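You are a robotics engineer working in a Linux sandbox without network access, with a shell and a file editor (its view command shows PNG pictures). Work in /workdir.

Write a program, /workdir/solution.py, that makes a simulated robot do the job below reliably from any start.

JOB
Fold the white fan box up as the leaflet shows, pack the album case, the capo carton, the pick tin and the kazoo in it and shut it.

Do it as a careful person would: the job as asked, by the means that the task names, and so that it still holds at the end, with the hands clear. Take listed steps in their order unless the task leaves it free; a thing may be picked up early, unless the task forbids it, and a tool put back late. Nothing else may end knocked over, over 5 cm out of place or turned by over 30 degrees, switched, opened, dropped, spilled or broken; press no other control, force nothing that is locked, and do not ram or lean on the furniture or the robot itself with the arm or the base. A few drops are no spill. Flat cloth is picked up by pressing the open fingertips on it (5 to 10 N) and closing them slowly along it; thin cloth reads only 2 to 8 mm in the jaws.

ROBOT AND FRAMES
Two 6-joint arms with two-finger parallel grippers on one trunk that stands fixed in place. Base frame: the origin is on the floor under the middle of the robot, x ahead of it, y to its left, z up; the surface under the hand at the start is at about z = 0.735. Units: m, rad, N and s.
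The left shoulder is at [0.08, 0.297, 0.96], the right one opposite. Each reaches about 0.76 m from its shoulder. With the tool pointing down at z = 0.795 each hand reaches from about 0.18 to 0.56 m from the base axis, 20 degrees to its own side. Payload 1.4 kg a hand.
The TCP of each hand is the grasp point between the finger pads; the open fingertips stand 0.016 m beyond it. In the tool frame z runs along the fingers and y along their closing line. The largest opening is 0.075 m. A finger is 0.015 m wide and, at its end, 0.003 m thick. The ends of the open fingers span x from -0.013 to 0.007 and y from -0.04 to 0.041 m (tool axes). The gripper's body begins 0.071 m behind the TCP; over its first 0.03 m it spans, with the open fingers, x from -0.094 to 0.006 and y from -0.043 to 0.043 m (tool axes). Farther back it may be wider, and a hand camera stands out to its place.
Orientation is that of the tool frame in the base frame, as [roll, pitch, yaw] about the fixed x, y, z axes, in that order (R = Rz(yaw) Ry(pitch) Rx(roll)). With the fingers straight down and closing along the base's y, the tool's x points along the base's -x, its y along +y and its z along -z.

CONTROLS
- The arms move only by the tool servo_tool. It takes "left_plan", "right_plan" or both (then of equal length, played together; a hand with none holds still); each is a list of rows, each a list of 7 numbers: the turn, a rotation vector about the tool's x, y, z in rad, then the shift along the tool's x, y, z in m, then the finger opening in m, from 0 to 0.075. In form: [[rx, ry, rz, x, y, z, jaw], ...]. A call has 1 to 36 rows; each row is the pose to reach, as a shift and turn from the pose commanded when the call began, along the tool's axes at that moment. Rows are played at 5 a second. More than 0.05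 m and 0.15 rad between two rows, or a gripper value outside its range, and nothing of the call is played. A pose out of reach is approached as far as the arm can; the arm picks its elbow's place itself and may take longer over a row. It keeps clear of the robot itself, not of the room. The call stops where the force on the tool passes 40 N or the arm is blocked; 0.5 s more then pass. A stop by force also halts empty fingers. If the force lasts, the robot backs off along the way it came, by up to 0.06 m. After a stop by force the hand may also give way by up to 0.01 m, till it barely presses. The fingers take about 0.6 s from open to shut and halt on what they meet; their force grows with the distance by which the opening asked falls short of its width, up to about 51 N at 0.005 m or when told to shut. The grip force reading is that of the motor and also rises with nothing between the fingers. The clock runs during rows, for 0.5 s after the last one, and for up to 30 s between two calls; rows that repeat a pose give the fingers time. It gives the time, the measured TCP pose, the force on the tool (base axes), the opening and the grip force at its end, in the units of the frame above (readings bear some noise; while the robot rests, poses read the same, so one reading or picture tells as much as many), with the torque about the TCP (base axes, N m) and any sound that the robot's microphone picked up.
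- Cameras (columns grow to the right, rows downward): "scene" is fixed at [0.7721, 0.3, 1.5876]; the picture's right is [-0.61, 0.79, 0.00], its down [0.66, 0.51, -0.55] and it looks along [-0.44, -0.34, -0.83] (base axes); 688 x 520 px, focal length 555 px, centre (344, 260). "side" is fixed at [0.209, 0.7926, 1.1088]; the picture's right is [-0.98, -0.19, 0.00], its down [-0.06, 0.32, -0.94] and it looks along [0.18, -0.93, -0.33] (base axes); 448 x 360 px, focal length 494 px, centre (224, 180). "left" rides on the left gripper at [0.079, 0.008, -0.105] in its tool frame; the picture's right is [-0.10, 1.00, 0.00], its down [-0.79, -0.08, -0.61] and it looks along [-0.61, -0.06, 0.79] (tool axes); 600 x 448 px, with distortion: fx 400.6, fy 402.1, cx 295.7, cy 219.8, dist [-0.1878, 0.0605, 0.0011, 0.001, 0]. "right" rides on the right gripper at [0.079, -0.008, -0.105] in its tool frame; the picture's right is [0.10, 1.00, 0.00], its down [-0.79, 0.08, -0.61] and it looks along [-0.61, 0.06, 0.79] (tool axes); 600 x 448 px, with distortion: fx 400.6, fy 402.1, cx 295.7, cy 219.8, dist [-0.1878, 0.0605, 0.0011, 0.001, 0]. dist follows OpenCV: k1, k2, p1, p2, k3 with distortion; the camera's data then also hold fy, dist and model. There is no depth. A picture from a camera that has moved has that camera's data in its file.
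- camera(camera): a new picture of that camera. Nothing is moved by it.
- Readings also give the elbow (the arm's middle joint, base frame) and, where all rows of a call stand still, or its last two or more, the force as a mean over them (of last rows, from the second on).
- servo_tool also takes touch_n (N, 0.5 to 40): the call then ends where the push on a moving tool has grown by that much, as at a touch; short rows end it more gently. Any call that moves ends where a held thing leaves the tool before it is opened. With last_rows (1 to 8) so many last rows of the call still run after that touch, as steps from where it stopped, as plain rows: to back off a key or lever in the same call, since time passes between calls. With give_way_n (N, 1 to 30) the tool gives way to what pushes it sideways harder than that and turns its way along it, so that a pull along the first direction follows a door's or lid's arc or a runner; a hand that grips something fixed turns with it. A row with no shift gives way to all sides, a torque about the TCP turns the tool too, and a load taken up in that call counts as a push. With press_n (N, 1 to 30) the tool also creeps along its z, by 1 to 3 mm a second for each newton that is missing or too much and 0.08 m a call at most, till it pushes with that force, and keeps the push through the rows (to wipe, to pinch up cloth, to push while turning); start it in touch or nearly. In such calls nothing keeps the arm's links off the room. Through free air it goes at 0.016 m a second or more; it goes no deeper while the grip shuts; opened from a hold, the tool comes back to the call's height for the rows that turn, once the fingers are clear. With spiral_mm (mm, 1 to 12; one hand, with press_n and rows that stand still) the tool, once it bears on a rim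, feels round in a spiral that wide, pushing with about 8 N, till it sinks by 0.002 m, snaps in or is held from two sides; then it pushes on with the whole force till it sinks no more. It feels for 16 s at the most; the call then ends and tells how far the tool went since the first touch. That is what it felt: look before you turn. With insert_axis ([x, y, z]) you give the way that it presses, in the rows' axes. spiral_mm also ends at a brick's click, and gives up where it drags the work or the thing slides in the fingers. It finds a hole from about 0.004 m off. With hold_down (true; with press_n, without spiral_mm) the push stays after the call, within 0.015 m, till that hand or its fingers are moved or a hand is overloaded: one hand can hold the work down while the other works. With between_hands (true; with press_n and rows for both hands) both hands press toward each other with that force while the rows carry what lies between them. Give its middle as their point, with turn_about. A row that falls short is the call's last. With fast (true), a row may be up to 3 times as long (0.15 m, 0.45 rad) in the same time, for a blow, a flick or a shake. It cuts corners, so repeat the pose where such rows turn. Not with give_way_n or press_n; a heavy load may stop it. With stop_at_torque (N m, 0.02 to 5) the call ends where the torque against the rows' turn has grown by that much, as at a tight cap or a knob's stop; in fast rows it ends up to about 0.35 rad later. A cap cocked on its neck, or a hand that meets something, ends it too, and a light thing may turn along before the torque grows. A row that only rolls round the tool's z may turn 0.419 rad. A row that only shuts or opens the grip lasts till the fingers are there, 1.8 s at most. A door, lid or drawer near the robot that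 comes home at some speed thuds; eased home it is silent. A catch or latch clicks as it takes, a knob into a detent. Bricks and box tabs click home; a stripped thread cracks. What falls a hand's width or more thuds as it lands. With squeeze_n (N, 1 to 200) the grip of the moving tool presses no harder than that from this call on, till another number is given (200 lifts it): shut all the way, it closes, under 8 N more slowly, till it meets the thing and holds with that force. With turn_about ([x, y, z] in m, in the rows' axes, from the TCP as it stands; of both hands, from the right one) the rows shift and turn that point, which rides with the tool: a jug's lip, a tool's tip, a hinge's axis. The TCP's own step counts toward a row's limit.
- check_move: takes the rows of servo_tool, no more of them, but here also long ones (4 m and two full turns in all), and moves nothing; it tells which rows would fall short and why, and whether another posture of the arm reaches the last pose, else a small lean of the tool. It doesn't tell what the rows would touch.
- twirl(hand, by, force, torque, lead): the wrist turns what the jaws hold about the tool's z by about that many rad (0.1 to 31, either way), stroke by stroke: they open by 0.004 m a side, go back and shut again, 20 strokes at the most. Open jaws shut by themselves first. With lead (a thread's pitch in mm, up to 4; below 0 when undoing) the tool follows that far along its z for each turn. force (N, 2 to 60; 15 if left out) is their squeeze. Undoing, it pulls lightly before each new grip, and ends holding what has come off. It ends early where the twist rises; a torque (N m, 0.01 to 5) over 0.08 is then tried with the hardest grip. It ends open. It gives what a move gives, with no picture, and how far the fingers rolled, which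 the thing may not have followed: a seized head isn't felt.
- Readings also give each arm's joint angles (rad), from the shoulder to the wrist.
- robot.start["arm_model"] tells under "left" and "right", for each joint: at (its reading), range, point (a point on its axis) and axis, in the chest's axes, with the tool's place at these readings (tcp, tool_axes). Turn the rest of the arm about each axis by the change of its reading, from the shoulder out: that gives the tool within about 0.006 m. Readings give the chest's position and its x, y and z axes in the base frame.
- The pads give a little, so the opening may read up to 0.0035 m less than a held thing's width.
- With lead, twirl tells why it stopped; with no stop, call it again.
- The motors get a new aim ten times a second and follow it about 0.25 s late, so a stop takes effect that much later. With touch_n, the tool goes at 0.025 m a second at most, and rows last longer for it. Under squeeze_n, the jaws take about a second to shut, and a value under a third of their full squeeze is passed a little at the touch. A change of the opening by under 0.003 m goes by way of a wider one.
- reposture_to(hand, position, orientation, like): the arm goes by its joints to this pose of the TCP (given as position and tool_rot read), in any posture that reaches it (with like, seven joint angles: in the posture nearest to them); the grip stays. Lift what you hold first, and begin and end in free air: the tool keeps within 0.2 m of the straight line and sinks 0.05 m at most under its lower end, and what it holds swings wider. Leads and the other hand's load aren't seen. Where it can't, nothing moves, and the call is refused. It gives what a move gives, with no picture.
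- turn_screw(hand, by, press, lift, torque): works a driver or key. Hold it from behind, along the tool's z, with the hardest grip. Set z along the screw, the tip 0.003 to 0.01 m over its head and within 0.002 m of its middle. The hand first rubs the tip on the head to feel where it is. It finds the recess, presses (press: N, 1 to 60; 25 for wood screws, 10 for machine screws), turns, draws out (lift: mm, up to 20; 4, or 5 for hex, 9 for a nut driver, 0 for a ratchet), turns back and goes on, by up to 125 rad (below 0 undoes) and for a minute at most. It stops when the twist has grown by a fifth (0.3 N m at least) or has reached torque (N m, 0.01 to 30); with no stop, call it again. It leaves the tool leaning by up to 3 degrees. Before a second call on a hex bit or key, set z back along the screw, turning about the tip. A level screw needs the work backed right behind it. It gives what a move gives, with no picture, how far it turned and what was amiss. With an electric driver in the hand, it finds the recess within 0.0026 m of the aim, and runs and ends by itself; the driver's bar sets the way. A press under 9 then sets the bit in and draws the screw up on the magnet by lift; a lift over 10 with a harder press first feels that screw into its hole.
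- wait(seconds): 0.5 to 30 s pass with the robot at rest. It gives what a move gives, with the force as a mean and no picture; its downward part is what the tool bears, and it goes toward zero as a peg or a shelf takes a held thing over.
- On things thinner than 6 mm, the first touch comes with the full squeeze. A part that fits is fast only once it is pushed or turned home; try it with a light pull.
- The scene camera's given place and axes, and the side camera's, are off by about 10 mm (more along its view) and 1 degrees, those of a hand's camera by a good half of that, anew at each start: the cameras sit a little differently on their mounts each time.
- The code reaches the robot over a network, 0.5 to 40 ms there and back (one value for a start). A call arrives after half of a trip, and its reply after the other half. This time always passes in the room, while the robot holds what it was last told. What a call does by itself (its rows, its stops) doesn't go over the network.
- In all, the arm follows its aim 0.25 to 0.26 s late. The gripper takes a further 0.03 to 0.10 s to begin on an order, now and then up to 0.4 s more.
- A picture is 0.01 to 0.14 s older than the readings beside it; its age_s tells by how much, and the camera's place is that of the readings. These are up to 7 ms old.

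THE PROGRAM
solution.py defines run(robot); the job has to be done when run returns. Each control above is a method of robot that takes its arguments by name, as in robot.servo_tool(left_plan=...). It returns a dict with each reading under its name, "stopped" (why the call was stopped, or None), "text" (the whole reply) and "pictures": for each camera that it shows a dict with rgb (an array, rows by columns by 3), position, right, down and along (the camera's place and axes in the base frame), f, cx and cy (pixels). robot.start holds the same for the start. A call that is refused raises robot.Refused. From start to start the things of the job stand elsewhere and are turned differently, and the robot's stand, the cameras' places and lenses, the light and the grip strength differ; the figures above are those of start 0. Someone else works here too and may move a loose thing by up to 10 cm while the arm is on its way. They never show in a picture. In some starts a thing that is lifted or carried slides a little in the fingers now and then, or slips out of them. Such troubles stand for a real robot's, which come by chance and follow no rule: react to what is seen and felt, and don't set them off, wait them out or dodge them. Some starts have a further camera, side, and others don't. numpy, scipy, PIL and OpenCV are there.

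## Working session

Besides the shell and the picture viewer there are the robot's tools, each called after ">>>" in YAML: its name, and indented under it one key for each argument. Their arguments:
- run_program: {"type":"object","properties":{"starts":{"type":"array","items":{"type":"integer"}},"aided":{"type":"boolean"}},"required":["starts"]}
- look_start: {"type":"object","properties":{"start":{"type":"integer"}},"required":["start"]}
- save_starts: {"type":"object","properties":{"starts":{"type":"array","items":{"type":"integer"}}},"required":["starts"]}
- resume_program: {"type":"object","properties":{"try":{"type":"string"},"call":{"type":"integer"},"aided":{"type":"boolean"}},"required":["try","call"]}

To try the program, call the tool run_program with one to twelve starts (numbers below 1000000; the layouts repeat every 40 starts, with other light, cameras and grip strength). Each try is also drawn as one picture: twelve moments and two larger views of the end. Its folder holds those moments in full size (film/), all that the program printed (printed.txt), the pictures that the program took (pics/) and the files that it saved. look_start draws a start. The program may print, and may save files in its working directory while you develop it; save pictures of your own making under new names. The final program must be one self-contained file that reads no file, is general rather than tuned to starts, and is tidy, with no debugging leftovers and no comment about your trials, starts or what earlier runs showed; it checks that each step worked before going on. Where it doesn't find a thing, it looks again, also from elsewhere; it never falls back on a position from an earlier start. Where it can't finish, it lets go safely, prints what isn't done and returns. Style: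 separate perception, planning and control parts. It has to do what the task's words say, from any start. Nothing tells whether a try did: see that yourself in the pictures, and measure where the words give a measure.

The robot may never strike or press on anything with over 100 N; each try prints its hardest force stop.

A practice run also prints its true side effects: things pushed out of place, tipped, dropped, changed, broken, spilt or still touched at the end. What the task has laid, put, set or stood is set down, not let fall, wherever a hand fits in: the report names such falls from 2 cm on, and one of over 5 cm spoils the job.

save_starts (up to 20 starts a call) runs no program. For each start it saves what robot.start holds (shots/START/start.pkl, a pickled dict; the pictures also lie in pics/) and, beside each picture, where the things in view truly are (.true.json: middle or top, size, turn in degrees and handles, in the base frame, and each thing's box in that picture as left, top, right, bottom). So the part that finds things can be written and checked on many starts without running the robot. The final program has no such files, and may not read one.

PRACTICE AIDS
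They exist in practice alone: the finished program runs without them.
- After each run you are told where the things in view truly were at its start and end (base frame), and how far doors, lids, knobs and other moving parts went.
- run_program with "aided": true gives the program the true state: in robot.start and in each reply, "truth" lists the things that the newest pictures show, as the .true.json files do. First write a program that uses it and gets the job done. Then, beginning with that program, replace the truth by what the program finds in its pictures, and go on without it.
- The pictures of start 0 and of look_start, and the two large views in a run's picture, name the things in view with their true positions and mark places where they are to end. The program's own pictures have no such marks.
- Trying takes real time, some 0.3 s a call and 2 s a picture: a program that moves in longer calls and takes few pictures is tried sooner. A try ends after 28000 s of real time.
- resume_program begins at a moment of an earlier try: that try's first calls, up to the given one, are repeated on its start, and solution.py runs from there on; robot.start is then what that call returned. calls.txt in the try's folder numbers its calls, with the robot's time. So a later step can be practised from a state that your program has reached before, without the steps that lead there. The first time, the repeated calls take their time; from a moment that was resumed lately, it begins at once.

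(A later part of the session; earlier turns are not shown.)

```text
truly, parts that move: white fan box right front ear turns from 90 (shut) to 0 (open) degrees: -0 at the start, -0 to 135.9 on the way, 80.3 at the end; white fan box front wall turns from 90 (shut) to 0 (open) degrees: -0 at the start, -0.9 to 89.8 on the way, 49.6 at the end; white fan box wall top turns from 90 (shut) to 0 (open) degrees: -0 at the start, -2.9 to 108.7 on the way, 27 at the end; white fan box inner wall turns from 90 (shut) to 0 (open) degrees: -0 at the start, -0 to 134.6 on the way, 80.4 at the end; white fan box right side turns from 90 (shut) to 0 (open) degrees: 0 at the start, 0 to 128.7 on the way, 76.9 at the end; white fan box left front ear turns from 90 (shut) to 0 (open) degrees: -0 at the start, -0.1 to 142.9 on the way, 84.1 at the end; white fan box left side turns from 90 (shut) to 0 (open) degrees: 0 at the start, 0 to 131.6 on the way, 78.1 at the end; white fan box right back ear turns from 90 (shut) to 0 (open) degrees: 0 at the start, -0.3 to 149.3 on the way, 78.2 at the end

start 18: the program ran to its end; ended at 1058 s after 447 calls; force stops 3, the hardest at 40 N; side effects: none; picture: runs/104_start18/film.png
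truly, at the start (base frame, m): white fan box middle [0.465, -0.143, 0.736], turned 151.0 degrees; album case middle [0.405, 0.27, 0.754], turned -89.0 degrees; white fan box inside top [0.464, -0.144, 0.738], turned 151.0 degrees; capo carton middle [0.48, 0.273, 0.755], turned -86.0 degrees; pick tin middle [0.327, 0.268, 0.753], turned -92.0 degrees; kazoo middle [0.55, 0.275, 0.756], turned -92.0 degrees; goods board middle [0.439, 0.271, 0.739], turned -88.0 degrees; white fan box right side middle [0.362, -0.086, 0.736], turned to 0.0 degrees (shut 90.0, open 0.0); white fan box right back ear middle [0.31, -0.18, 0.736], turned to 0.0 degrees (shut 90.0, open 0.0); white fan box right front ear middle [0.414, 0.008, 0.736], turned to -0.0 degrees (shut 90.0, open 0.0); white fan box right lid wing middle [0.267, -0.279, 0.736], turned to 0.0 degrees (shut 90.0, open 0.0); white fan box back wall middle [0.413, -0.238, 0.736], turned to -0.0 degrees (shut 90.0, open 0.0); white fan box front wall middle [0.517, -0.048, 0.736], turned to -0.0 degrees (shut 90.0, open 0.0); white fan box wall top middle [0.532, -0.022, 0.736], turned to -0.0 degrees (shut 90.0, open 0.0); white fan box inner wall middle [0.546, 0.004, 0.736], turned to -0.0 degrees (shut 90.0, open 0.0); white fan box lid middle [0.363, -0.328, 0.736], turned to 0.0 degrees (shut 90.0, open 0.0)
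truly, at the end (base frame, m): white fan box middle [0.383, -0.017, 0.736], turned 171.0 degrees; album case middle [0.335, -0.046, 0.748], turned -99.0 degrees; white fan box inside top [0.382, -0.018, 0.738], turned 171.0 degrees; capo carton middle [0.366, 0.019, 0.749], turned -9.0 degrees; pick tin middle [0.392, -0.055, 0.747], turned -98.0 degrees; kazoo middle [0.439, -0.033, 0.75], turned -99.0 degrees; goods board middle [0.439, 0.271, 0.739], turned -88.0 degrees; white fan box right back ear middle [0.309, -0.085, 0.763], turned to 89.5 degrees (shut 90.0, open 0.0); white fan box back wall middle [0.37, -0.098, 0.763], turned to 87.6 degrees (shut 90.0, open 0.0); white fan box right front ear middle [0.333, 0.07, 0.763], turned to 89.6 degrees (shut 90.0, open 0.0); white fan box wall top middle [0.395, 0.061, 0.79], turned to 83.0 degrees (shut 90.0, open 0.0); white fan box left back ear middle [0.433, -0.104, 0.763], turned to 89.5 degrees (shut 90.0, open 0.0); white fan box front wall middle [0.395, 0.064, 0.763], turned to 89.5 degrees (shut 90.0, open 0.0); white fan box inner wall middle [0.394, 0.057, 0.764], turned to 96.2 degrees (shut 90.0, open 0.0); white fan box lid flap middle [0.393, 0.053, 0.766], turned to 86.8 degrees (shut 90.0, open 0.0); white fan box lid middle [0.382, -0.024, 0.789], turned to 93.0 degrees (shut 90.0, open 0.0)
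truly, parts that move: white fan box right side turns from 90 (shut) to 0 (open) degrees: 0 at the start, 0 to 130.5 on the way, 89.7 at the end; white fan box right back ear turns from 90 (shut) to 0 (open) degrees: 0 at the start, -1 to 141.7 on the way, 89.5 at the end; white fan box right front ear turns from 90 (shut) to 0 (open) degrees: -0 at the start, -0 to 140 on the way, 89.6 at the end; white fan box right lid wing turns from 90 (shut) to 0 (open) degrees: 0 at the start, 0 to 154.3 on the way, 90.6 at the end; white fan box back wall turns from 90 (shut) to 0 (open) degrees: -0 at the start, -0.6 to 90.5 on the way, 87.6 at the end; white fan box front wall turns from 90 (shut) to 0 (open) degrees: -0 at the start, -0.1 to 90.5 on the way, 89.5 at the end; white fan box wall top turns from 90 (shut) to 0 (open) degrees: -0 at the start, -0.2 to 107.4 on the way, 83 at the end; white fan box inner wall turns from 90 (shut) to 0 (open) degrees: -0 at the start, -0 to 107.1 on the way, 96.2 at the end

start 35: the program ran to its end; ended at 1162 s after 493 calls; force stops 0; side effects: none; picture: runs/104_start35/film.png
truly, at the start (base frame, m): white fan box middle [0.555, -0.207, 0.736], turned 151.0 degrees; album case middle [0.509, 0.191, 0.754], turned -85.0 degrees; white fan box inside top [0.554, -0.208, 0.738], turned 151.0 degrees; capo carton middle [0.584, 0.199, 0.755], turned -82.0 degrees; pick tin middle [0.431, 0.181, 0.753], turned -88.0 degrees; kazoo middle [0.653, 0.208, 0.756], turned -87.0 degrees; white fan box right side middle [0.451, -0.15, 0.736], turned to 0.0 degrees (shut 90.0, open 0.0); goods board middle [0.542, 0.195, 0.739], turned -83.0 degrees; white fan box right back ear middle [0.4, -0.245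, 0.736], turned to 0.0 degrees (shut 90.0, open 0.0); white fan box right front ear middle [0.503, -0.056, 0.736], turned to -0.0 degrees (shut 90.0, open 0.0); white fan box right lid wing middle [0.358, -0.344, 0.736], turned to 0.0 degrees (shut 90.0, open 0.0); white fan box back wall middle [0.503, -0.302, 0.736], turned to -0.0 degrees (shut 90.0, open 0.0); white fan box front wall middle [0.607, -0.112, 0.736], turned to -0.0 degrees (shut 90.0, open 0.0); white fan box wall top middle [0.621, -0.086, 0.736], turned to -0.0 degrees (shut 90.0, open 0.0); white fan box lid middle [0.454, -0.392, 0.736], turned to 0.0 degrees (shut 90.0, open 0.0); white fan box inner wall middle [0.635, -0.06, 0.736], turned to -0.0 degrees (shut 90.0, open 0.0)
truly, at the end (base frame, m): white fan box middle [0.404, -0.12, 0.736], turned -171.0 degrees; album case middle [0.368, -0.162, 0.748], turned -83.0 degrees; white fan box inside top [0.404, -0.122, 0.738], turned -171.0 degrees; capo carton middle [0.382, -0.094, 0.749], turned 8.0 degrees; pick tin middle [0.424, -0.16, 0.747], turned -80.0 degrees; kazoo middle [0.461, -0.123, 0.75], turned -84.0 degrees; white fan box right back ear middle [0.354, -0.207, 0.763], turned to 89.5 degrees (shut 90.0, open 0.0); white fan box back wall middle [0.416, -0.202, 0.763], turned to 87.6 degrees (shut 90.0, open 0.0); white fan box right lid wing middle [0.318, -0.137, 0.77], turned to 90.5 degrees (shut 90.0, open 0.0); white fan box right side middle [0.313, -0.134, 0.763], turned to 89.5 degrees (shut 90.0, open 0.0); white fan box lid middle [0.405, -0.127, 0.79], turned to 92.0 degrees (shut 90.0, open 0.0); white fan box left back ear middle [0.477, -0.189, 0.763], turned to 89.5 degrees (shut 90.0, open 0.0); goods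 board middle [0.542, 0.194, 0.739], turned -83.0 degrees; white fan box right front ear middle [0.33, -0.052, 0.763], turned to 89.6 degrees (shut 90.0, open 0.0); white fan box wall top middle [0.392, -0.043, 0.79], turned to 81.3 degrees (shut 90.0, open 0.0); white fan box left lid wing middle [0.489, -0.111, 0.77], turned to 92.3 degrees (shut 90.0, open 0.0)
truly, parts that move: white fan box right side turns from 90 (shut) to 0 (open) degrees: 0 at the start, 0 to 129.7 on the way, 89.5 at the end; white fan box right back ear turns from 90 (shut) to 0 (open) degrees: 0 at the start, -1.1 to 147.7 on the way, 89.5 at the end; white fan box right front ear turns from 90 (shut) to 0 (open) degrees: -0 at the start, -0.6 to 140.1 on the way, 89.6 at the end; white fan box right lid wing turns from 90 (shut) to 0 (open) degrees: 0 at the start, 0 to 153.9 on the way, 90.5 at the end; white fan box back wall turns from 90 (shut) to 0 (open) degrees: -0 at the start, -0.5 to 90.5 on the way, 87.6 at the end; white fan box front wall turns from 90 (shut) to 0 (open) degrees: -0 at the start, -0.2 to 90.5 on the way, 89.5 at the end; white fan box wall top turns from 90 (shut) to 0 (open) degrees: -0 at the start, -0.1 to 108.2 on the way, 81.3 at the end; white fan box lid turns from 90 (shut) to 0 (open) degrees: 0 at the start, -1.1 to 92 on the way, 92 at the end

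start 22: the program ran to its end; ended at 1073 s after 426 calls; force stops 0; side effects: none; picture: runs/104_start22/film.png
truly, at the start (base frame, m): white fan box middle [0.362, -0.142, 0.736], turned 177.0 degrees; album case middle [0.355, 0.201, 0.754], turned -95.0 degrees; white fan box inside top [0.362, -0.144, 0.738], turned 177.0 degrees; capo carton middle [0.431, 0.196, 0.755], turned -92.0 degrees; pick tin middle [0.278, 0.207, 0.753], turned -99.0 degrees; kazoo middle [0.501, 0.191, 0.756], turned -98.0 degrees; white fan box right front ear middle [0.25, -0.028, 0.736], turned to -0.0 degrees (shut 90.0, open 0.0); white fan box right side middle [0.244, -0.136, 0.736], turned to 0.0 degrees (shut 90.0, open 0.0); goods board middle [0.389, 0.199, 0.739], turned -94.0 degrees; white fan box front wall middle [0.368, -0.034, 0.736], turned to -0.0 degrees (shut 90.0, open 0.0); white fan box wall top middle [0.369, -0.004, 0.736], turned to -0.0 degrees (shut 90.0, open 0.0); white fan box inner wall middle [0.371, 0.025, 0.736], turned to -0.0 degrees (shut 90.0, open 0.0); white fan box right back ear middle [0.238, -0.243, 0.736], turned to 0.0 degrees (shut 90.0, open 0.0); white fan box back wall middle [0.356, -0.25, 0.736], turned to -0.0 degrees (shut 90.0, open 0.0); white fan box left front ear middle [0.485, -0.041, 0.736], turned to -0.0 degrees (shut 90.0, open 0.0); white fan box left side middle [0.48, -0.148, 0.736], turned to 0.0 degrees (shut 90.0, open 0.0)
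truly, at the end (base frame, m): white fan box middle [0.39, -0.112, 0.736], turned -179.0 degrees; album case middle [0.349, -0.149, 0.748], turned -90.0 degrees; white fan box inside top [0.39, -0.114, 0.738], turned -179.0 degrees; capo carton middle [0.366, -0.08, 0.749], turned 2.0 degrees; pick tin middle [0.405, -0.149, 0.747], turned -89.0 degrees; kazoo middle [0.449, -0.112, 0.75], turned -88.0 degrees; white fan box right back ear middle [0.33, -0.192, 0.763], turned to 89.6 degrees (shut 90.0, open 0.0); white fan box back wall middle [0.392, -0.193, 0.763], turned to 90.0 degrees (shut 90.0, open 0.0); goods board middle [0.389, 0.199, 0.739], turned -94.0 degrees; white fan box right lid wing middle [0.304, -0.117, 0.766], turned to 91.8 degrees (shut 90.0, open 0.0); white fan box left back ear middle [0.454, -0.189, 0.763], turned to 89.6 degrees (shut 90.0, open 0.0); white fan box right side middle [0.298, -0.114, 0.763], turned to 89.5 degrees (shut 90.0, open 0.0); white fan box lid middle [0.39, -0.117, 0.786], turned to 92.4 degrees (shut 90.0, open 0.0); white fan box left lid wing middle [0.476, -0.112, 0.766], turned to 91.9 degrees (shut 90.0, open 0.0); white fan box left side middle [0.482, -0.11, 0.763], turned to 89.5 degrees (shut 90.0, open 0.0); white fan box right front ear middle [0.326, -0.035, 0.763], turned to 89.6 degrees (shut 90.0, open 0.0)
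truly, parts that move: white fan box right front ear turns from 90 (shut) to 0 (open) degrees: -0 at the start, -0 to 136.4 on the way, 89.6 at the end; white fan box right side turns from 90 (shut) to 0 (open) degrees: 0 at the start, 0 to 130.5 on the way, 89.5 at the end; white fan box front wall turns from 90 (shut) to 0 (open) degrees: -0 at the start, -1.1 to 90.5 on the way, 89.5 at the end; white fan box wall top turns from 90 (shut) to 0 (open) degrees: -0 at the start, -0.1 to 107.2 on the way, 81.7 at the end; white fan box inner wall turns from 90 (shut) to 0 (open) degrees: -0 at the start, -0 to 98.6 on the way, 97.5 at the end; white fan box right back ear turns from 90 (shut) to 0 (open) degrees: 0 at the start, -0.4 to 152 on the way, 89.6 at the end; white fan box back wall turns from 90 (shut) to 0 (open) degrees: -0 at the start, -0.3 to 90.5 on the way, 90 at the end; white fan box left front ear turns from 90 (shut) to 0 (open) degrees: -0 at the start, -0.1 to 134.5 on the way, 89.6 at the end

start 23: the program ran to its end; ended at 1053 s after 439 calls; force stops 2, the hardest at 40 N; side effects: none; picture: runs/104_start23/film.png
truly, at the start (base frame, m): white fan box middle [0.415, -0.066, 0.736], turned -179.0 degrees; album case middle [0.409, 0.233, 0.754], turned -86.0 degrees; white fan box inside top [0.415, -0.068, 0.738], turned -179.0 degrees; capo carton middle [0.485, 0.24, 0.755], turned -83.0 degrees; pick tin middle [0.331, 0.226, 0.753], turned -89.0 degrees; kazoo middle [0.554, 0.246, 0.756], turned -89.0 degrees; white fan box right side middle [0.297, -0.068, 0.736], turned to 0.0 degrees (shut 90.0, open 0.0); white fan box right front ear middle [0.295, 0.04, 0.736], turned to -0.0 degrees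 (shut 90.0, open 0.0); goods board middle [0.443, 0.236, 0.739], turned -85.0 degrees; white fan box right back ear middle [0.298, -0.175, 0.736], turned to 0.0 degrees (shut 90.0, open 0.0); white fan box front wall middle [0.413, 0.042, 0.736], turned to -0.0 degrees (shut 90.0, open 0.0); white fan box wall top middle [0.413, 0.072, 0.736], turned to -0.0 degrees (shut 90.0, open 0.0); white fan box inner wall middle [0.412, 0.101, 0.736], turned to -0.0 degrees (shut 90.0, open 0.0); white fan box back wall middle [0.416, -0.175, 0.736], turned to -0.0 degrees (shut 90.0, open 0.0); white fan box right lid wing middle [0.31, -0.282, 0.736], turned to 0.0 degrees (shut 90.0, open 0.0); white fan box left side middle [0.533, -0.065, 0.736], turned to 0.0 degrees (shut 90.0, open 0.0)
truly, at the end (base frame, m): white fan box middle [0.425, -0.042, 0.736], turned -179.0 degrees; album case middle [0.386, -0.08, 0.748], turned -89.0 degrees; white fan box inside top [0.425, -0.044, 0.738], turned -179.0 degrees; capo carton middle [0.401, -0.008, 0.749], turned 1.0 degrees; pick tin middle [0.439, -0.081, 0.747], turned -86.0 degrees; kazoo middle [0.48, -0.052, 0.75], turned -90.0 degrees; goods board middle [0.443, 0.236, 0.739], turned -85.0 degrees; white fan box right back ear middle [0.365, -0.122, 0.763], turned to 89.5 degrees (shut 90.0, open 0.0); white fan box back wall middle [0.427, -0.125, 0.763], turned to 87.6 degrees (shut 90.0, open 0.0); white fan box left back ear middle [0.49, -0.119, 0.763], turned to 89.5 degrees (shut 90.0, open 0.0); white fan box right lid wing middle [0.339, -0.048, 0.769], turned to 92.0 degrees (shut 90.0, open 0.0); white fan box right side middle [0.334, -0.044, 0.763], turned to 89.5 degrees (shut 90.0, open 0.0);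 white fan box lid middle [0.425, -0.049, 0.789], turned to 92.4 degrees (shut 90.0, open 0.0); white fan box right front ear middle [0.361, 0.035, 0.763], turned to 89.6 degrees (shut 90.0, open 0.0); white fan box wall top middle [0.423, 0.036, 0.79], turned to 81.4 degrees (shut 90.0, open 0.0)
truly, parts that move: white fan box right side turns from 90 (shut) to 0 (open) degrees: 0 at the start, 0 to 129.3 on the way, 89.5 at the end; white fan box right front ear turns from 90 (shut) to 0 (open) degrees: -0 at the start, -0 to 140 on the way, 89.6 at the end; white fan box right back ear turns from 90 (shut) to 0 (open) degrees: 0 at the start, -0.7 to 146.6 on the way, 89.5 at the end; white fan box front wall turns from 90 (shut) to 0 (open) degrees: -0 at the start, -0.5 to 90.5 on the way, 89.5 at the end; white fan box wall top turns from 90 (shut) to 0 (open) degrees: -0 at the start, -0.2 to 107.9 on the way, 81.4 at the end; white fan box inner wall turns from 90 (shut) to 0 (open) degrees: -0 at the start, -0.1 to 108.9 on the way, 97.8 at the end; white fan box back wall turns from 90 (shut) to 0 (open) degrees: -0 at the start, -0.1 to 90.5 on the way, 87.6 at the end; white fan box right lid wing turns from 90 (shut) to 0 (open) degrees: 0 at the start, 0 to 156.4 on the way, 92 at the end

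start 24: the program ran to its end; ended at 1065 s after 435 calls; force stops 0; side effects: none; picture: runs/104_start24/film.png
truly, at the start (base frame, m): white fan box middle [0.421, -0.135, 0.736], turned -173.0 degrees; album case middle [0.356, 0.22, 0.754], turned -91.0 degrees; white fan box inside top [0.421, -0.136, 0.738], turned -173.0 degrees; capo carton middle [0.432, 0.22, 0.755], turned -88.0 degrees; pick tin middle [0.278, 0.22, 0.753], turned -95.0 degrees; kazoo middle [0.502, 0.22, 0.756], turned -94.0 degrees; white fan box right side middle [0.304, -0.149, 0.736], turned to 0.0 degrees (shut 90.0, open 0.0); white fan box right front ear middle [0.291, -0.042, 0.736], turned to -0.0 degrees (shut 90.0, open 0.0); white fan box front wall middle [0.408, -0.027, 0.736], turned to -0.0 degrees (shut 90.0, open 0.0); goods board middle [0.39, 0.22, 0.739], turned -90.0 degrees; white fan box wall top middle [0.405, 0.002, 0.736], turned to -0.0 degrees (shut 90.0, open 0.0); white fan box right back ear middle [0.317, -0.256, 0.736], turned to 0.0 degrees (shut 90.0, open 0.0); white fan box inner wall middle [0.401, 0.032, 0.736], turned to -0.0 degrees (shut 90.0, open 0.0); white fan box back wall middle [0.434, -0.242, 0.736], turned to -0.0 degrees (shut 90.0, open 0.0); white fan box left side middle [0.539, -0.12, 0.736], turned to 0.0 degrees (shut 90.0, open 0.0); white fan box left front ear middle [0.525, -0.014, 0.736], turned to -0.0 degrees (shut 90.0, open 0.0)
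truly, at the end (base frame, m): white fan box middle [0.486, -0.04, 0.736], turned 158.0 degrees; album case middle [0.431, -0.056, 0.748], turned -110.0 degrees; white fan box inside top [0.485, -0.042, 0.738], turned 158.0 degrees; capo carton middle [0.472, 0.002, 0.749], turned -21.0 degrees; pick tin middle [0.481, -0.077, 0.747], turned -107.0 degrees; kazoo middle [0.536, -0.061, 0.75], turned -113.0 degrees; goods board middle [0.39, 0.22, 0.739], turned -90.0 degrees; white fan box right back ear middle [0.398, -0.089, 0.763], turned to 89.5 degrees (shut 90.0, open 0.0); white fan box back wall middle [0.455, -0.117, 0.763], turned to 87.7 degrees (shut 90.0, open 0.0); white fan box left back ear middle [0.514, -0.136, 0.763], turned to 89.5 degrees (shut 90.0, open 0.0); white fan box right front ear middle [0.458, 0.056, 0.763], turned to 89.6 degrees (shut 90.0, open 0.0)
truly, parts that move: white fan box right side turns from 90 (shut) to 0 (open) degrees: 0 at the start, 0 to 130.5 on the way, 89.7 at the end; white fan box right front ear turns from 90 (shut) to 0 (open) degrees: -0 at the start, -1.4 to 132.9 on the way, 89.6 at the end; white fan box front wall turns from 90 (shut) to 0 (open) degrees: -0 at the start, -1.1 to 90.5 on the way, 89.5 at the end; white fan box wall top turns from 90 (shut) to 0 (open) degrees: -0 at the start, -0.2 to 105.2 on the way, 83.2 at the end; white fan box right back ear turns from 90 (shut) to 0 (open) degrees: 0 at the start, -0.9 to 150.6 on the way, 89.5 at the end; white fan box inner wall turns from 90 (shut) to 0 (open) degrees: -0 at the start, -0 to 107.5 on the way, 96 at the end; white fan box back wall turns from 90 (shut) to 0 (open) degrees: -0 at the start, -0.6 to 90.5 on the way, 87.7 at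 the end; white fan box left side turns from 90 (shut) to 0 (open) degrees: 0 at the start, -0.1 to 132.1 on the way, 89.7 at the end

start 29: the program ran to its end; ended at 1131 s after 455 calls; force stops 2, the hardest at 40 N; side effects: none; picture: runs/104_start29/film.png
truly, at the start (base frame, m): white fan box middle [0.489, -0.236, 0.736], turned -158.0 degrees; album case middle [0.409, 0.238, 0.754], turned -85.0 degrees; white fan box inside top [0.489, -0.237, 0.738], turned -158.0 degrees; capo carton middle [0.485, 0.246, 0.755], turned -82.0 degrees; pick tin middle [0.332, 0.23, 0.753], turned -89.0 degrees; kazoo middle [0.555, 0.254, 0.756], turned -88.0 degrees; white fan box right front ear middle [0.338, -0.182, 0.736], turned to -0.0 degrees (shut 90.0, open 0.0); white fan box inner wall middle [0.424, -0.081, 0.736], turned to 0.0 degrees (shut 90.0, open 0.0); white fan box wall top middle [0.436, -0.108, 0.736], turned to 0.0 degrees (shut 90.0, open 0.0); white fan box front wall middle [0.447, -0.136, 0.736], turned to -0.0 degrees (shut 90.0, open 0.0); goods board middle [0.443, 0.242, 0.739], turned -84.0 degrees; white fan box right side middle [0.379, -0.281, 0.736], turned to -0.0 degrees (shut 90.0, open 0.0); white fan box left front ear middle [0.556, -0.091, 0.736], turned to -0.0 degrees (shut 90.0, open 0.0); white fan box left side middle [0.598, -0.191, 0.736], turned to -0.0 degrees (shut 90.0, open 0.0); white fan box right back ear middle [0.421, -0.38, 0.736], turned to 0.0 degrees (shut 90.0, open 0.0); white fan box back wall middle [0.53, -0.336, 0.736], turned to -0.0 degrees (shut 90.0, open 0.0)
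truly, at the end (base frame, m): white fan box middle [0.432, -0.116, 0.736], turned 179.0 degrees; album case middle [0.388, -0.152, 0.748], turned -92.0 degrees; white fan box inside top [0.432, -0.118, 0.738], turned 179.0 degrees; capo carton middle [0.407, -0.083, 0.749], turned 0.0 degrees; pick tin middle [0.443, -0.155, 0.747], turned -86.0 degrees; kazoo middle [0.488, -0.132, 0.75], turned -91.0 degrees; white fan box right back ear middle [0.368, -0.193, 0.763], turned to 89.5 degrees (shut 90.0, open 0.0); white fan box back wall middle [0.43, -0.199, 0.763], turned to 87.6 degrees (shut 90.0, open 0.0); goods board middle [0.443, 0.242, 0.739], turned -84.0 degrees; white fan box right lid wing middle [0.345, -0.118, 0.769], turned to 91.6 degrees (shut 90.0, open 0.0); white fan box right side middle [0.34, -0.115, 0.763], turned to 89.5 degrees (shut 90.0, open 0.0); white fan box lid middle [0.432, -0.123, 0.789], turned to 92.5 degrees (shut 90.0, open 0.0); white fan box left back ear middle [0.493, -0.196, 0.763], turned to 89.5 degrees (shut 90.0, open 0.0); white fan box left lid wing middle [0.519, -0.122, 0.769], turned to 90.8 degrees (shut 90.0, open 0.0); white fan box right front ear middle [0.371, -0.037, 0.763], turned to 89.6 degrees (shut 90.0, open 0.0); white fan box left side middle [0.524, -0.118, 0.763], turned to 89.5 degrees (shut 90.0, open 0.0)
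truly, parts that move: white fan box right front ear turns from 90 (shut) to 0 (open) degrees: -0 at the start, -1.4 to 136.7 on the way, 89.6 at the end; white fan box inner wall turns from 90 (shut) to 0 (open) degrees: 0 at the start, 0 to 108.8 on the way, 97.9 at the end; white fan box wall top turns from 90 (shut) to 0 (open) degrees: 0 at the start, -0.2 to 107.2 on the way, 81.3 at the end; white fan box front wall turns from 90 (shut) to 0 (open) degrees: -0 at the start, -0.8 to 90.5 on the way, 89.5 at the end; white fan box right side turns from 90 (shut) to 0 (open) degrees: -0 at the start, -0 to 130.1 on the way, 89.5 at the end; white fan box left front ear turns from 90 (shut) to 0 (open) degrees: -0 at the start, -0 to 137.6 on the way, 89.6 at the end; white fan box left side turns from 90 (shut) to 0 (open) degrees: -0 at the start, -0.1 to 131.5 on the way, 89.5 at the end; white fan box right back ear turns from 90 (shut) to 0 (open) degrees: 0 at the start, -0.3 to 151.7 on the way, 89.5 at the end

start 31: the program ran to its end; ended at 1017 s after 424 calls; force stops 1, the hardest at 40 N; side effects: none; picture: runs/104_start31/film.png
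truly, at the start (base frame, m): white fan box middle [0.349, -0.185, 0.736], turned 157.0 degrees; album case middle [0.356, 0.17, 0.754], turned -91.0 degrees; white fan box inside top [0.349, -0.186, 0.738], turned 157.0 degrees; capo carton middle [0.432, 0.17, 0.755], turned -88.0 degrees; pick tin middle [0.278, 0.17, 0.753], turned -95.0 degrees; kazoo middle [0.502, 0.17, 0.756], turned -94.0 degrees; goods board middle [0.39, 0.17, 0.739], turned -90.0 degrees; white fan box right front ear middle [0.282, -0.04, 0.736], turned to -0.0 degrees (shut 90.0, open 0.0); white fan box inner wall middle [0.414, -0.03, 0.736], turned to 0.0 degrees (shut 90.0, open 0.0); white fan box right side middle [0.24, -0.139, 0.736], turned to 0.0 degrees (shut 90.0, open 0.0); white fan box wall top middle [0.403, -0.057, 0.736], turned to -0.0 degrees (shut 90.0, open 0.0); white fan box front wall middle [0.391, -0.085, 0.736], turned to -0.0 degrees (shut 90.0, open 0.0); white fan box back wall middle [0.307, -0.284, 0.736], turned to -0.0 degrees (shut 90.0, open 0.0); white fan box right back ear middle [0.199, -0.238, 0.736], turned to 0.0 degrees (shut 90.0, open 0.0); white fan box left side middle [0.458, -0.231, 0.736], turned to -0.0 degrees (shut 90.0, open 0.0); white fan box left front ear middle [0.5, -0.131, 0.736], turned to -0.0 degrees (shut 90.0, open 0.0)
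truly, at the end (base frame, m): white fan box middle [0.402, -0.155, 0.736], turned 175.0 degrees; album case middle [0.356, -0.187, 0.748], turned -100.0 degrees; white fan box inside top [0.402, -0.157, 0.738], turned 175.0 degrees; capo carton middle [0.378, -0.121, 0.749], turned -5.0 degrees; pick tin middle [0.411, -0.201, 0.747], turned -92.0 degrees; kazoo middle [0.46, -0.17, 0.75], turned -96.0 degrees; white fan box right back ear middle [0.333, -0.228, 0.763], turned to 89.5 degrees (shut 90.0, open 0.0); white fan box back wall middle [0.395, -0.238, 0.763], turned to 87.6 degrees (shut 90.0, open 0.0); white fan box left back ear middle [0.458, -0.239, 0.763], turned to 89.5 degrees (shut 90.0, open 0.0); white fan box lid middle [0.402, -0.163, 0.79], turned to 92.1 degrees (shut 90.0, open 0.0); white fan box right lid wing middle [0.315, -0.151, 0.769], turned to 89.8 degrees (shut 90.0, open 0.0); white fan box right side middle [0.311, -0.147, 0.763], turned to 89.5 degrees (shut 90.0, open 0.0); goods board middle [0.39, 0.17, 0.739], turned -90.0 degrees; white fan box left lid wing middle [0.488, -0.167, 0.769], turned to 92.1 degrees (shut 90.0, open 0.0); white fan box left side middle [0.494, -0.164, 0.763], turned to 89.5 degrees (shut 90.0, open 0.0); white fan box wall top middle [0.409, -0.077, 0.79], turned to 81.7 degrees (shut 90.0, open 0.0)
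truly, parts that move: white fan box right front ear turns from 90 (shut) to 0 (open) degrees: -0 at the start, -0 to 137.6 on the way, 89.6 at the end; white fan box inner wall turns from 90 (shut) to 0 (open) degrees: 0 at the start, -0.1 to 100.6 on the way, 97.5 at the end; white fan box right side turns from 90 (shut) to 0 (open) degrees: 0 at the start, 0 to 128.3 on the way, 89.5 at the end; white fan box wall top turns from 90 (shut) to 0 (open) degrees: -0 at the start, -0.2 to 108.1 on the way, 81.7 at the end; white fan box front wall turns from 90 (shut) to 0 (open) degrees: -0 at the start, -0.2 to 90.5 on the way, 89.5 at the end; white fan box back wall turns from 90 (shut) to 0 (open) degrees: -0 at the start, -0.3 to 90.5 on the way, 87.6 at the end; white fan box right back ear turns from 90 (shut) to 0 (open) degrees: 0 at the start, -0.4 to 149.8 on the way, 89.5 at the end; white fan box left side turns from 90 (shut) to 0 (open) degrees: -0 at the start, -0 to 131.5 on the way, 89.5 at the end

start 32: the program ran to its end; ended at 1217 s after 486 calls; force stops 1, the hardest at 40 N; side effects: none; picture: runs/104_start32/film.png
truly, at the start (base frame, m): white fan box middle [0.333, -0.164, 0.736], turned -162.0 degrees; album case middle [0.359, 0.155, 0.754], turned -97.0 degrees; white fan box inside top [0.333, -0.165, 0.738], turned -162.0 degrees; capo carton middle [0.435, 0.147, 0.755], turned -94.0 degrees; pick tin middle [0.282, 0.162, 0.753], turned -100.0 degrees; kazoo middle [0.504, 0.14, 0.756], turned -100.0 degrees; white fan box front wall middle [0.299, -0.061, 0.736], turned to -0.0 degrees (shut 90.0, open 0.0); white fan box wall top middle [0.29, -0.032, 0.736], turned to -0.0 degrees (shut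 90.0, open 0.0); white fan box right side middle [0.22, -0.2, 0.736], turned to 0.0 degrees (shut 90.0, open 0.0); white fan box inner wall middle [0.281, -0.004, 0.736], turned to 0.0 degrees (shut 90.0, open 0.0); white fan box right front ear middle [0.187, -0.098, 0.736], turned to -0.0 degrees (shut 90.0, open 0.0); white fan box left side middle [0.445, -0.127, 0.736], turned to 0.0 degrees (shut 90.0, open 0.0); white fan box left front ear middle [0.412, -0.025, 0.736], turned to -0.0 degrees (shut 90.0, open 0.0); white fan box back wall middle [0.366, -0.267, 0.736], turned to -0.0 degrees (shut 90.0, open 0.0); goods board middle [0.393, 0.151, 0.739], turned -96.0 degrees; white fan box right back ear middle [0.254, -0.302, 0.736], turned to 0.0 degrees (shut 90.0, open 0.0)
truly, at the end (base frame, m): white fan box middle [0.399, -0.12, 0.736], turned 179.0 degrees; album case middle [0.354, -0.155, 0.748], turned -92.0 degrees; white fan box inside top [0.399, -0.122, 0.738], turned 179.0 degrees; capo carton middle [0.372, -0.087, 0.749], turned -1.0 degrees; pick tin middle [0.411, -0.16, 0.747], turned -91.0 degrees; kazoo middle [0.457, -0.124, 0.75], turned -91.0 degrees; white fan box right back ear middle [0.335, -0.197, 0.763], turned to 89.5 degrees (shut 90.0, open 0.0); white fan box back wall middle [0.397, -0.203, 0.763], turned to 87.6 degrees (shut 90.0, open 0.0); white fan box left back ear middle [0.459, -0.2, 0.763], turned to 89.5 degrees (shut 90.0, open 0.0); white fan box right lid wing middle [0.312, -0.122, 0.768], turned to 90.3 degrees (shut 90.0, open 0.0); white fan box lid middle [0.398, -0.127, 0.789], turned to 93.0 degrees (shut 90.0, open 0.0); white fan box right side middle [0.307, -0.118, 0.763], turned to 89.6 degrees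 (shut 90.0, open 0.0); goods board middle [0.393, 0.151, 0.739], turned -96.0 degrees; white fan box left lid wing middle [0.486, -0.126, 0.768], turned to 89.9 degrees (shut 90.0, open 0.0); white fan box left side middle [0.49, -0.122, 0.763], turned to 89.7 degrees (shut 90.0, open 0.0); white fan box wall top middle [0.4, -0.042, 0.79], turned to 82.4 degrees (shut 90.0, open 0.0)
truly, parts that move: white fan box front wall turns from 90 (shut) to 0 (open) degrees: -0 at the start, -0.1 to 90.7 on the way, 89.5 at the end; white fan box wall top turns from 90 (shut) to 0 (open) degrees: -0 at the start, -0.2 to 107.9 on the way, 82.4 at the end; white fan box right side turns from 90 (shut) to 0 (open) degrees: 0 at the start, 0 to 127.5 on the way, 89.6 at the end; white fan box inner wall turns from 90 (shut) to 0 (open) degrees: 0 at the start, -0.1 to 107.7 on the way, 96.8 at the end; white fan box right front ear turns from 90 (shut) to 0 (open) degrees: -0 at the start, -0.1 to 141.2 on the way, 89.6 at the end; white fan box left side turns from 90 (shut) to 0 (open) degrees: 0 at the start, 0 to 132.8 on the way, 89.7 at the end; white fan box left front ear turns from 90 (shut) to 0 (open) degrees: -0 at the start, -0.2 to 139.2 on the way, 89.6 at the end; white fan box back wall turns from 90 (shut) to 0 (open) degrees: -0 at the start, -0.1 to 90.5 on the way, 87.6 at the end

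start 33: the program ran to its end; ended at 574 s after 230 calls; force stops 0; side effects: none; picture: runs/104_start33/film.png
truly, at the start (base frame, m): white fan box middle [0.477, -0.2, 0.736], turned 148.0 degrees; album case middle [0.406, 0.22, 0.754], turned -91.0 degrees; white fan box inside top [0.476, -0.201, 0.738], turned 148.0 degrees; capo carton middle [0.482, 0.22, 0.755], turned -88.0 degrees; pick tin middle [0.328, 0.22, 0.753], turned -95.0 degrees; kazoo middle [0.552, 0.22, 0.756], turned -94.0 degrees; goods board middle [0.44, 0.22, 0.739], turned -90.0 degrees; white fan box right side middle [0.376, -0.137, 0.736], turned to 0.0 degrees (shut 90.0, open 0.0); white fan box right front ear middle [0.433, -0.046, 0.736], turned to -0.0 degrees (shut 90.0, open 0.0); white fan box right back ear middle [0.32, -0.229, 0.736], turned to 0.0 degrees (shut 90.0, open 0.0); white fan box right lid wing middle [0.272, -0.325, 0.736], turned to 0.0 degrees (shut 90.0, open 0.0); white fan box front wall middle [0.534, -0.108, 0.736], turned to -0.0 degrees (shut 90.0, open 0.0); white fan box back wall middle [0.42, -0.292, 0.736], turned to -0.0 degrees (shut 90.0, open 0.0); white fan box wall top middle [0.55, -0.082, 0.736], turned to -0.0 degrees (shut 90.0, open 0.0); white fan box inner wall middle [0.565, -0.057, 0.736], turned to -0.0 degrees (shut 90.0, open 0.0); white fan box lid middle [0.366, -0.379, 0.736], turned to 0.0 degrees (shut 90.0, open 0.0)
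truly, at the end (base frame, m): white fan box middle [0.421, -0.141, 0.739], turned -149.0 degrees; album case middle [0.406, 0.22, 0.754], turned -91.0 degrees; white fan box inside top [0.422, -0.142, 0.74], turned -149.0 degrees; capo carton middle [0.482, 0.22, 0.755], turned -88.0 degrees; pick tin middle [0.328, 0.22, 0.753], turned -95.0 degrees; kazoo middle [0.552, 0.22, 0.756], turned -94.0 degrees; white fan box lid middle [0.529, -0.322, 0.738], turned to -1.0 degrees (shut 90.0, open 0.0); white fan box back wall middle [0.476, -0.234, 0.737], turned to 2.8 degrees (shut 90.0, open 0.0); white fan box wall top middle [0.381, -0.075, 0.795], turned to 81.1 degrees (shut 90.0, open 0.0); white fan box right back ear middle [0.41, -0.246, 0.764], turned to 78.0 degrees (shut 90.0, open 0.0); white fan box left back ear middle [0.516, -0.178, 0.764], turned to 85.6 degrees (shut 90.0, open 0.0); white fan box right lid wing middle [0.439, -0.38, 0.738], turned to 0.5 degrees (shut 90.0, open 0.0); white fan box inner wall middle [0.383, -0.078, 0.769], turned to 98.0 degrees (shut 90.0, open 0.0); white fan box front wall middle [0.379, -0.071, 0.768], turned to 89.5 degrees (shut 90.0, open 0.0); white fan box left lid wing middle [0.623, -0.27, 0.738], turned to 0.7 degrees (shut 90.0, open 0.0); white fan box lid flap middle [0.58, -0.407, 0.738], turned to 0.2 degrees (shut 90.0, open 0.0)
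truly, parts that move: white fan box right side turns from 90 (shut) to 0 (open) degrees: 0 at the start, 0 to 129.8 on the way, 88.6 at the end; white fan box right front ear turns from 90 (shut) to 0 (open) degrees: -0 at the start, -0.5 to 140.5 on the way, 90.8 at the end; white fan box right back ear turns from 90 (shut) to 0 (open) degrees: 0 at the start, -0.9 to 133.5 on the way, 78 at the end; white fan box right lid wing turns from 90 (shut) to 0 (open) degrees: 0 at the start, 0 to 0.6 on the way, 0.5 at the end; white fan box front wall turns from 90 (shut) to 0 (open) degrees: -0 at the start, -0.4 to 90.5 on the way, 89.5 at the end; white fan box back wall turns from 90 (shut) to 0 (open) degrees: -0 at the start, -1.1 to 4.3 on the way, 2.8 at the end; white fan box wall top turns from 90 (shut) to 0 (open) degrees: -0 at the start, -0.2 to 107.7 on the way, 81.1 at the end; white fan box inner wall turns from 90 (shut) to 0 (open) degrees: -0 at the start, -0 to 100.7 on the way, 98 at the end
```

```bash
cd /workdir; tail -22 runs/104_start12/trace.txt | cut -c1-230; echo ------; tail -45 runs/104_start16/trace.txt | cut -c1-230; echo -----; tail -30 runs/104_start33/trace.txt | cut -c1-230
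```

```text
 [427] l capo 0.93 e[  7 -14  -2] inbox[-25  30  14 -91] tilt0
pick tin @427 t1015
   l(f-1 l29 t0) l(f-1 l29 t18)
 [429] l pick 0.75 e[ 12 -10  -3]
 [439] l pick 0.77 e[  3 -15  -3] inbox[ 16 -40  12   0] tilt0
kazoo @439 t1044
   l(f1 l29 t-12) l(f-1 l29 t18)
 [441] l kazo 0.77 e[ 15 -25  -2]
 [443] l kazo 0.75 e[ 15 -23  -2]
 [451] l kazo 0.73 e[  8 -29  -2] inbox[ 59 -11  15  -3] tilt0
contents @451 t1071
 [453] l albu 0.53 e[ 16 -11  10] inbox[-45 -39  13   1] tilt0
 [453] l capo 0.66 e[  7 -19  -1] inbox[-25  30  14 -91] tilt0
 [453] l pick 0.55 e[  1 -13  -7] inbox[ 13 -42  12   3] tilt0
 [453] l kazo 0.64 e[  9 -31   0] inbox[ 59 -11  15  -3] tilt0
lid @453 t1074
   Tucker-l(f-1 l18) LidPusher-r(f-1 l20)
  [458] ['shut_lid:317'] stopped in row 19 (left hand): the arm was blocked (hand on something outside); the commanded pose is now the measured one
  interrupted: stopped in row 19 (left hand): the arm was blocked (hand on 
 [463] sc+l+r box [ 369 -181   -3] e[  2.  -14.9  -0.9] BW=87/31 L=88/-1 F=87/67 fw=90/93 nbe=84/83 nw=90/92
DONE
end @ 469
------
   Bender-r(f1 l0)
 [88] r box [ 390 -216    0] e[-9.9 -0.  -0.3] NS=75/76
near back ear @88 t246
   Sweeper-r(y-90 0 -12) Presser-l(y-1 5 -20)
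 [99] r+l box [ 392 -218    0] e[-9.3 -2.1 -0.1] NS=71/70 nbe=88/88
far back ear @99 t270
   Sweeper-r(y-90 0 12) Presser-l(y-1 5 -20)
 [109] r+l box [ 391 -218    0] e[-9.  -2.3 -0.2] fbe=88/88
far front ear @109 t292
  carry to [ 370. -220.  -10.]
   Sweeper-r(y48 0 24) Presser-l(y-4 20 -20)
 [129] r+l box [ 375 -220  -10] e[-7.3 -2.1  0. ] ffe=85/84
near front ear @129 t349
   Sweeper-r(y90 0 0) Presser-l(y-36 5 -35)
  [137] ['fold_ear:141'] right hand out of reach, approached as far as the arm can: row 10 (row 10: the arm would meet the other arm; short by 0.007 m and 0.0 rad)
  interrupted: a pose was out of reach
 [143] sc+l+r box [ 392 -232  -14] e[-7.8 -1.  -0.7] NS=76/76 nfe=11/12
   Sweeper-r(y89 12 12) Presser-l(y-7 19 -34)
 [154] r+l box [ 392 -234  -14] e[-8.2 -1.2 -0.8] nfe=81/80
front wall @154 t403
   Scooper-l(f-1 l10) WallHolder-r(f-1 l33)
 [167] l+r box [ 392 -239  -15] e[-8.3 -1.4  0.1] FW=47/48
wall top @167 t429
  carry to [ 395. -170.  -10.]
   Creaser-l(f-1 l26) WallHolder-r(f-1 l40)
 [181] l box [ 397 -171  -10] e[-8.9 -3.1 -0.4] NS=75/80
 [189] l+r box [ 398 -167  -10] e[-8.   1.  -0.2] FW=13/12 WT=62/63
inner wall @189 t489
  carry to [ 370. -195.    0.]
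   Roller-l(f-1 l18) WallHolder-r(f-1 l33)
  [209] ['roll_inner_wall:219'] stopped in row 2 (left hand): the force on the tool passed its limit at 40 N (the readings are from after the stop); the commanded pose is now the mea
  interrupted: stopped in row 2 (left hand): the force on the tool passed i
 [214] sc+l+r box [ 380 -188    2] e[-7.2 -1.7 -0.8] FW=48/48 WT=58/64 IW=29/23
   Roller-l(f-1 l18) WallHolder-r(f-1 l40)
  [227] ['roll_inner_wall:217'] stopped in row 21 (left hand): the held thing left the tool; the commanded pose is now the measured one
  [229] ['roll_inner_wall:217'] stopped in row 19 (left hand): the force on the tool passed its limit at 40 N (the readings are from after the stop); the commanded pose is now the me
  interrupted: stopped in row 19 (left hand): the force on the tool passed 
 [234] sc+l+r box [ 387 -190    4] e[-7.6 -1.2  0. ] WT=63/64
   Roller-l(f-1 l18) WallHolder-r(f-1 l33)
 [260] l+r LOST box [ 389 -189    5] e[-13.8 -16.6  -1.2] T=0/8 FW=91/86 WT=76/-2 IW=102/134 BW=-0/-10 FS=87/92 NS=88/92 nfe=88/90 nbe=88/78
 [263] sc+l+r LOST box [ 389 -189    5] e[-13.8 -16.6  -1.2] 
  [264] ['roll_inner_wall:226'] stopped in row 2 (left hand): the held thing left the tool; the commanded pose is now the measured one
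 [271] sc box [ 394 -176    6] e[-7.2 -1.9 -0.4] FW=48/50 WT=52/27 IW=57/80 FS=79/78 ffe=81/84 NS=77/77 nfe=79/80 nbe=78/78
impatient
end @ 271
-----
far front ear @108 t284
   Sweeper-r(y45 12 12) Presser-l(y-7 19 -34)
 [120] r+l box [ 386 -194  -23] e[ 0.7 -8.4 -1. ] FS=75/78 ffe=83/82
near front ear @120 t314
   Sweeper-r(y90 0 12) Presser-l(y-7 19 -34)
 [131] r+l box [ 384 -195  -23] e[-2.4 -8.7 -1.4] nfe=81/82
front wall @131 t339
   Scooper-l(f-1 l18) WallHolder-r(f-1 l25)
 [144] l+r box [ 386 -200  -25] e[-0.8 -8.1 -2.1] FW=46/47
wall top @144 t366
  carry to [420. -95.  10.]
   Creaser-l(f-1 l18) WallHolder-r(f-1 l33)
 [158] l box [423 -95   9] e[ 1.1 -8.5 -1.6] NS=77/82
  [159] ['crease_wall_top:187'] stopped in row 25 (left hand): the held thing left the tool; the commanded pose is now the measured one
 [167] l+r box [423 -94   9] e[ 0.2 -5.9 -1.7] FW=12/12 WT=62/63
inner wall @167 t431
   Roller-l(f-1 l10) WallHolder-r(f-1 l33)
  [181] ['roll_inner_wall:219'] stopped in row 12 (left hand): the held thing left the tool; the commanded pose is now the measured one
  [185] ['seat_tabs:233'] stopped in row 2 (left hand): the held thing left the tool; the commanded pose is now the measured one
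  [186] ['seat_tabs:233'] heard: click, click
 [190] l+r box [428 -95  10] e[-1.8 -9.1 -2.1] FW=91/90 WT=73/81 IW=104/98 FS=88/89 ffe=88/90 NS=91/89 nfe=87/90
back wall @190 t475
 [196] l+r box [429 -96  10] e[-0.9 -9.5 -2.1] WT=82/81 IW=98/98
   Tilter-l(f-1 l18) Presser-r(y31 14 33)
 [204] sc+r LOST box [429 -96  10] e[ 13.1  10.5 -13.1] T=36/0
 [206] sc+r box [ 417 -116   22] e[ 1.  -9.7 -1. ] T=-0/0
 [210] l+r box [ 416 -116   22] e[  0.4 -10.   -1. ] nbe=78/78
   Tilter-l(f-1 l10) Presser-r(y31 14 33)
impatient
end @ 230
```

```bash
cd /workdir && python dev/lc.py 104_start33 190 230 | cut -c1-250
```

```text
191 tilt_tray:268 t478  L tip[-7. 80. 91.] aim[-6. 80. 90.] F[-0.  0. -0.] w30.3 g0 R tip[-94. -34.  93.] aim[-95. -33.  94.] F[ 1. -1.  1.] w45.5 g0 | [430. -86.  12.] e [-2. -9. -2.]  
192 tilt_tray:268 t480  R tip[  -1. -108.   99.] aim[  -2. -107.   99.] F[-1.  0.  1.] w2.6 g0 | [430. -86.  12.] e [-2. -9. -2.]  
193 tilt_tray:268 t481  | [430. -86.  12.] e [-2. -9. -2.]  
194 tilt_tray:268 t485  L tip[-35. 110.  93.] aim[-34. 109.  95.] F[ 1. -0. -1.] w2.2 g0 | [430. -86.  12.] e [-2. -9. -2.]  
197 tilt_tray:270 t487  L tip[-36. 109.  94.] aim[-36. 109.  96.] F[ 1. -1. -0.] w2.2 g0 R tip[  -9. -110.    4.] aim[  -2. -107.    6.] F[-0. -1. 17.] w2.2 g0 | [430. -86.  12.] e [ -1. -10.  -2.]  
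198 tilt_tray:278 t491  L tip[-35.  83.  32.] aim[-34.  87.  30.] F[-1.  6.  2.] w2.2 g0 | [430. -86.  12.] e [ -1. -10.  -2.] nfe=90 
199 tilt_tray:280 t497  L tip[-67.  47.  44.] aim[-34. -96. 166.] F[-4. 20.  4.] w0.7 g0 R tip[  -6. -127.    4.] aim[  -2. -107.    6.] F[-2. -6. 20.] w2.6 g0 | [ 417. -109.   22.] e [ 12.  14. -12.] BW=3 
200 tilt_tray:285 t507  L tip[-69.  44.  45.] aim[-34. -96. 166.] F[-5. 18.  4.] w1.1 g0 R tip[  -5. -129.    4.] aim[  -2. -107.    6.] F[-2. -6. 19.] w2.6 g0 | [ 417. -111.   23.] e [ 12.  15. -13.] BW=-0 T=4 
201 tilt_tray:286 t509  L tip[-34.  43. 173.] aim[-34.  44. 174.] F[ 1. -2.  0.] w2.2 g0 R tip[  -4. -129.    4.] aim[  -2. -107.    6.] F[-2. -6. 19.] w2.6 g0 | [ 417. -111.   23.] e [ 12.  16. -13.] BW=2 T=0 
202 tilt_tray:287 t511  L tip[-34.  44. 173.] aim[-34.  44. 174.] F[ 1. -2. -0.] w2.2 g0 R tip[  -2. -188.   78.] aim[  -2. -187.   79.] F[-3.  1. -1.] w2.6 g0 | [ 416. -106.   23.] e [ 13.  10. -13.]  
207 tilt_tray:268 t515  L tip[ -5.  65. 173.] aim[ -5.  64. 174.] F[ 0. -2.  1.] w2.2 g0 R tip[  -1. -107.   99.] aim[  -2. -107.   99.] F[-1.  1.  0.] w2.6 g0 | [ 416. -106.   23.] e [  1. -10.  -1.]  
208 tilt_tray:268 t517  L tip[ -5. 109.  92.] aim[ -4. 109.  94.] F[-0. -1.  0.] w2.2 g0 | [ 416. -106.   23.] e [  1. -10.  -1.]  
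211 tilt_tray:270 t519  L tip[ -3. 110.  91.] aim[ -2. 109.  95.] F[-1. -0.  0.] w2.2 g0 R tip[  -8. -107.    2.] aim[  -2. -107.    6.] F[ 0. -2. 16.] w2.2 g0 | [ 416. -106.   23.] e [  0. -10.  -1.]  
212 tilt_tray:278 t523  L tip[-4. 84. 32.] aim[-4. 86. 31.] F[-1.  7.  3.] w2.2 g0 | [ 416. -105.   23.] e [  0. -11.  -1.]  
213 tilt_tray:280 t528  L tip[-19.  60.  43.] aim[ -4. -96. 166.] F[-4. 25.  7.] w0.7 g0 R tip[  -6. -122.    2.] aim[  -2. -107.    6.] F[-1. -7. 19.] w2.6 g0 | [ 416. -123.   27.] e [ 0.  7. -5.] BW=0 T=4 
214 tilt_tray:285 t538  L tip[-20.  57.  43.] aim[ -4. -96. 166.] F[-1. 20.  6.] w0.7 g0 | [ 416. -125.   28.] e [ 0.  9. -6.]  
215 tilt_tray:286 t541  L tip[ -4.  44. 172.] aim[ -4.  43. 173.] F[ 1. -1. -1.] w2.2 g0 | [ 416. -125.   28.] e [ 0.  9. -6.] BW=2 T=0 
216 tilt_tray:287 t543  R tip[  -3. -189.   79.] aim[  -2. -187.   79.] F[-2.  2. -0.] w2.6 g0 | [ 416. -123.   28.] e [ 0.  7. -6.]  
219 tilt_tray:268 t546  L tip[  8.  60. 172.] aim[  7.  59. 173.] F[ 2. -1. -0.] w2.2 g0 R tip[  -3. -108.   99.] aim[  -2. -107.   99.] F[ 2. -2.  0.] w2.6 g0 | [ 416. -123.   28.] e [  1. -11.  -1.]  
220 tilt_tray:268 t548  L tip[ -4. 110.  92.] aim[ -4. 109.  94.] F[-0.  0.  1.] w2.2 g0 | [ 416. -123.   28.] e [  1. -11.  -1.]  
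223 tilt_tray:270 t550  L tip[ -3. 110.  92.] aim[ -4. 108.  95.] F[-1. -0.  0.] w2.2 g0 R tip[  -7. -107.    3.] aim[  -2. -107.    6.] F[-1. -1. 14.] w2.2 g0 | [ 416. -123.   28.] e [  0. -10.  -1.]  
224 tilt_tray:278 t553  L tip[-4. 83. 38.] aim[-4. 85. 36.] F[-1.  8.  1.] w2.2 g0 | [ 416. -123.   28.] e [  0. -10.  -1.]  
225 tilt_tray:280 t558  L tip[-13.  56.  44.] aim[ -4. -96. 166.] F[-1. 20.  6.] w0.7 g0 R tip[  -5. -124.    3.] aim[  -2. -107.    6.] F[-1. -6. 18.] w2.6 g0 | [ 421. -143.   31.] e [-4.  9. -4.] BW=-0 T=4 
226 tilt_tray:285 t569  L tip[-13.  54.  44.] aim[ -4. -96. 166.] F[ 0. 20.  6.] w0.7 g0 R tip[  -5. -126.    3.] aim[  -2. -107.    6.] F[-1. -5. 17.] w2.6 g0 | [ 422. -144.   31.] e [-6. 10. -4.]  
227 tilt_tray:286 t571  L tip[ -5.  44. 172.] aim[ -4.  43. 173.] F[ 1. -3. -0.] w2.2 g0 | [ 422. -144.   31.] e [-6. 10. -4.] BW=2 T=0 
228 tilt_tray:287 t574  R tip[  -2. -188.   77.] aim[  -2. -187.   79.] F[-2.  3. -0.] w2.6 g0 | [ 421. -141.   31.] e [-5.  8. -4.]  
```

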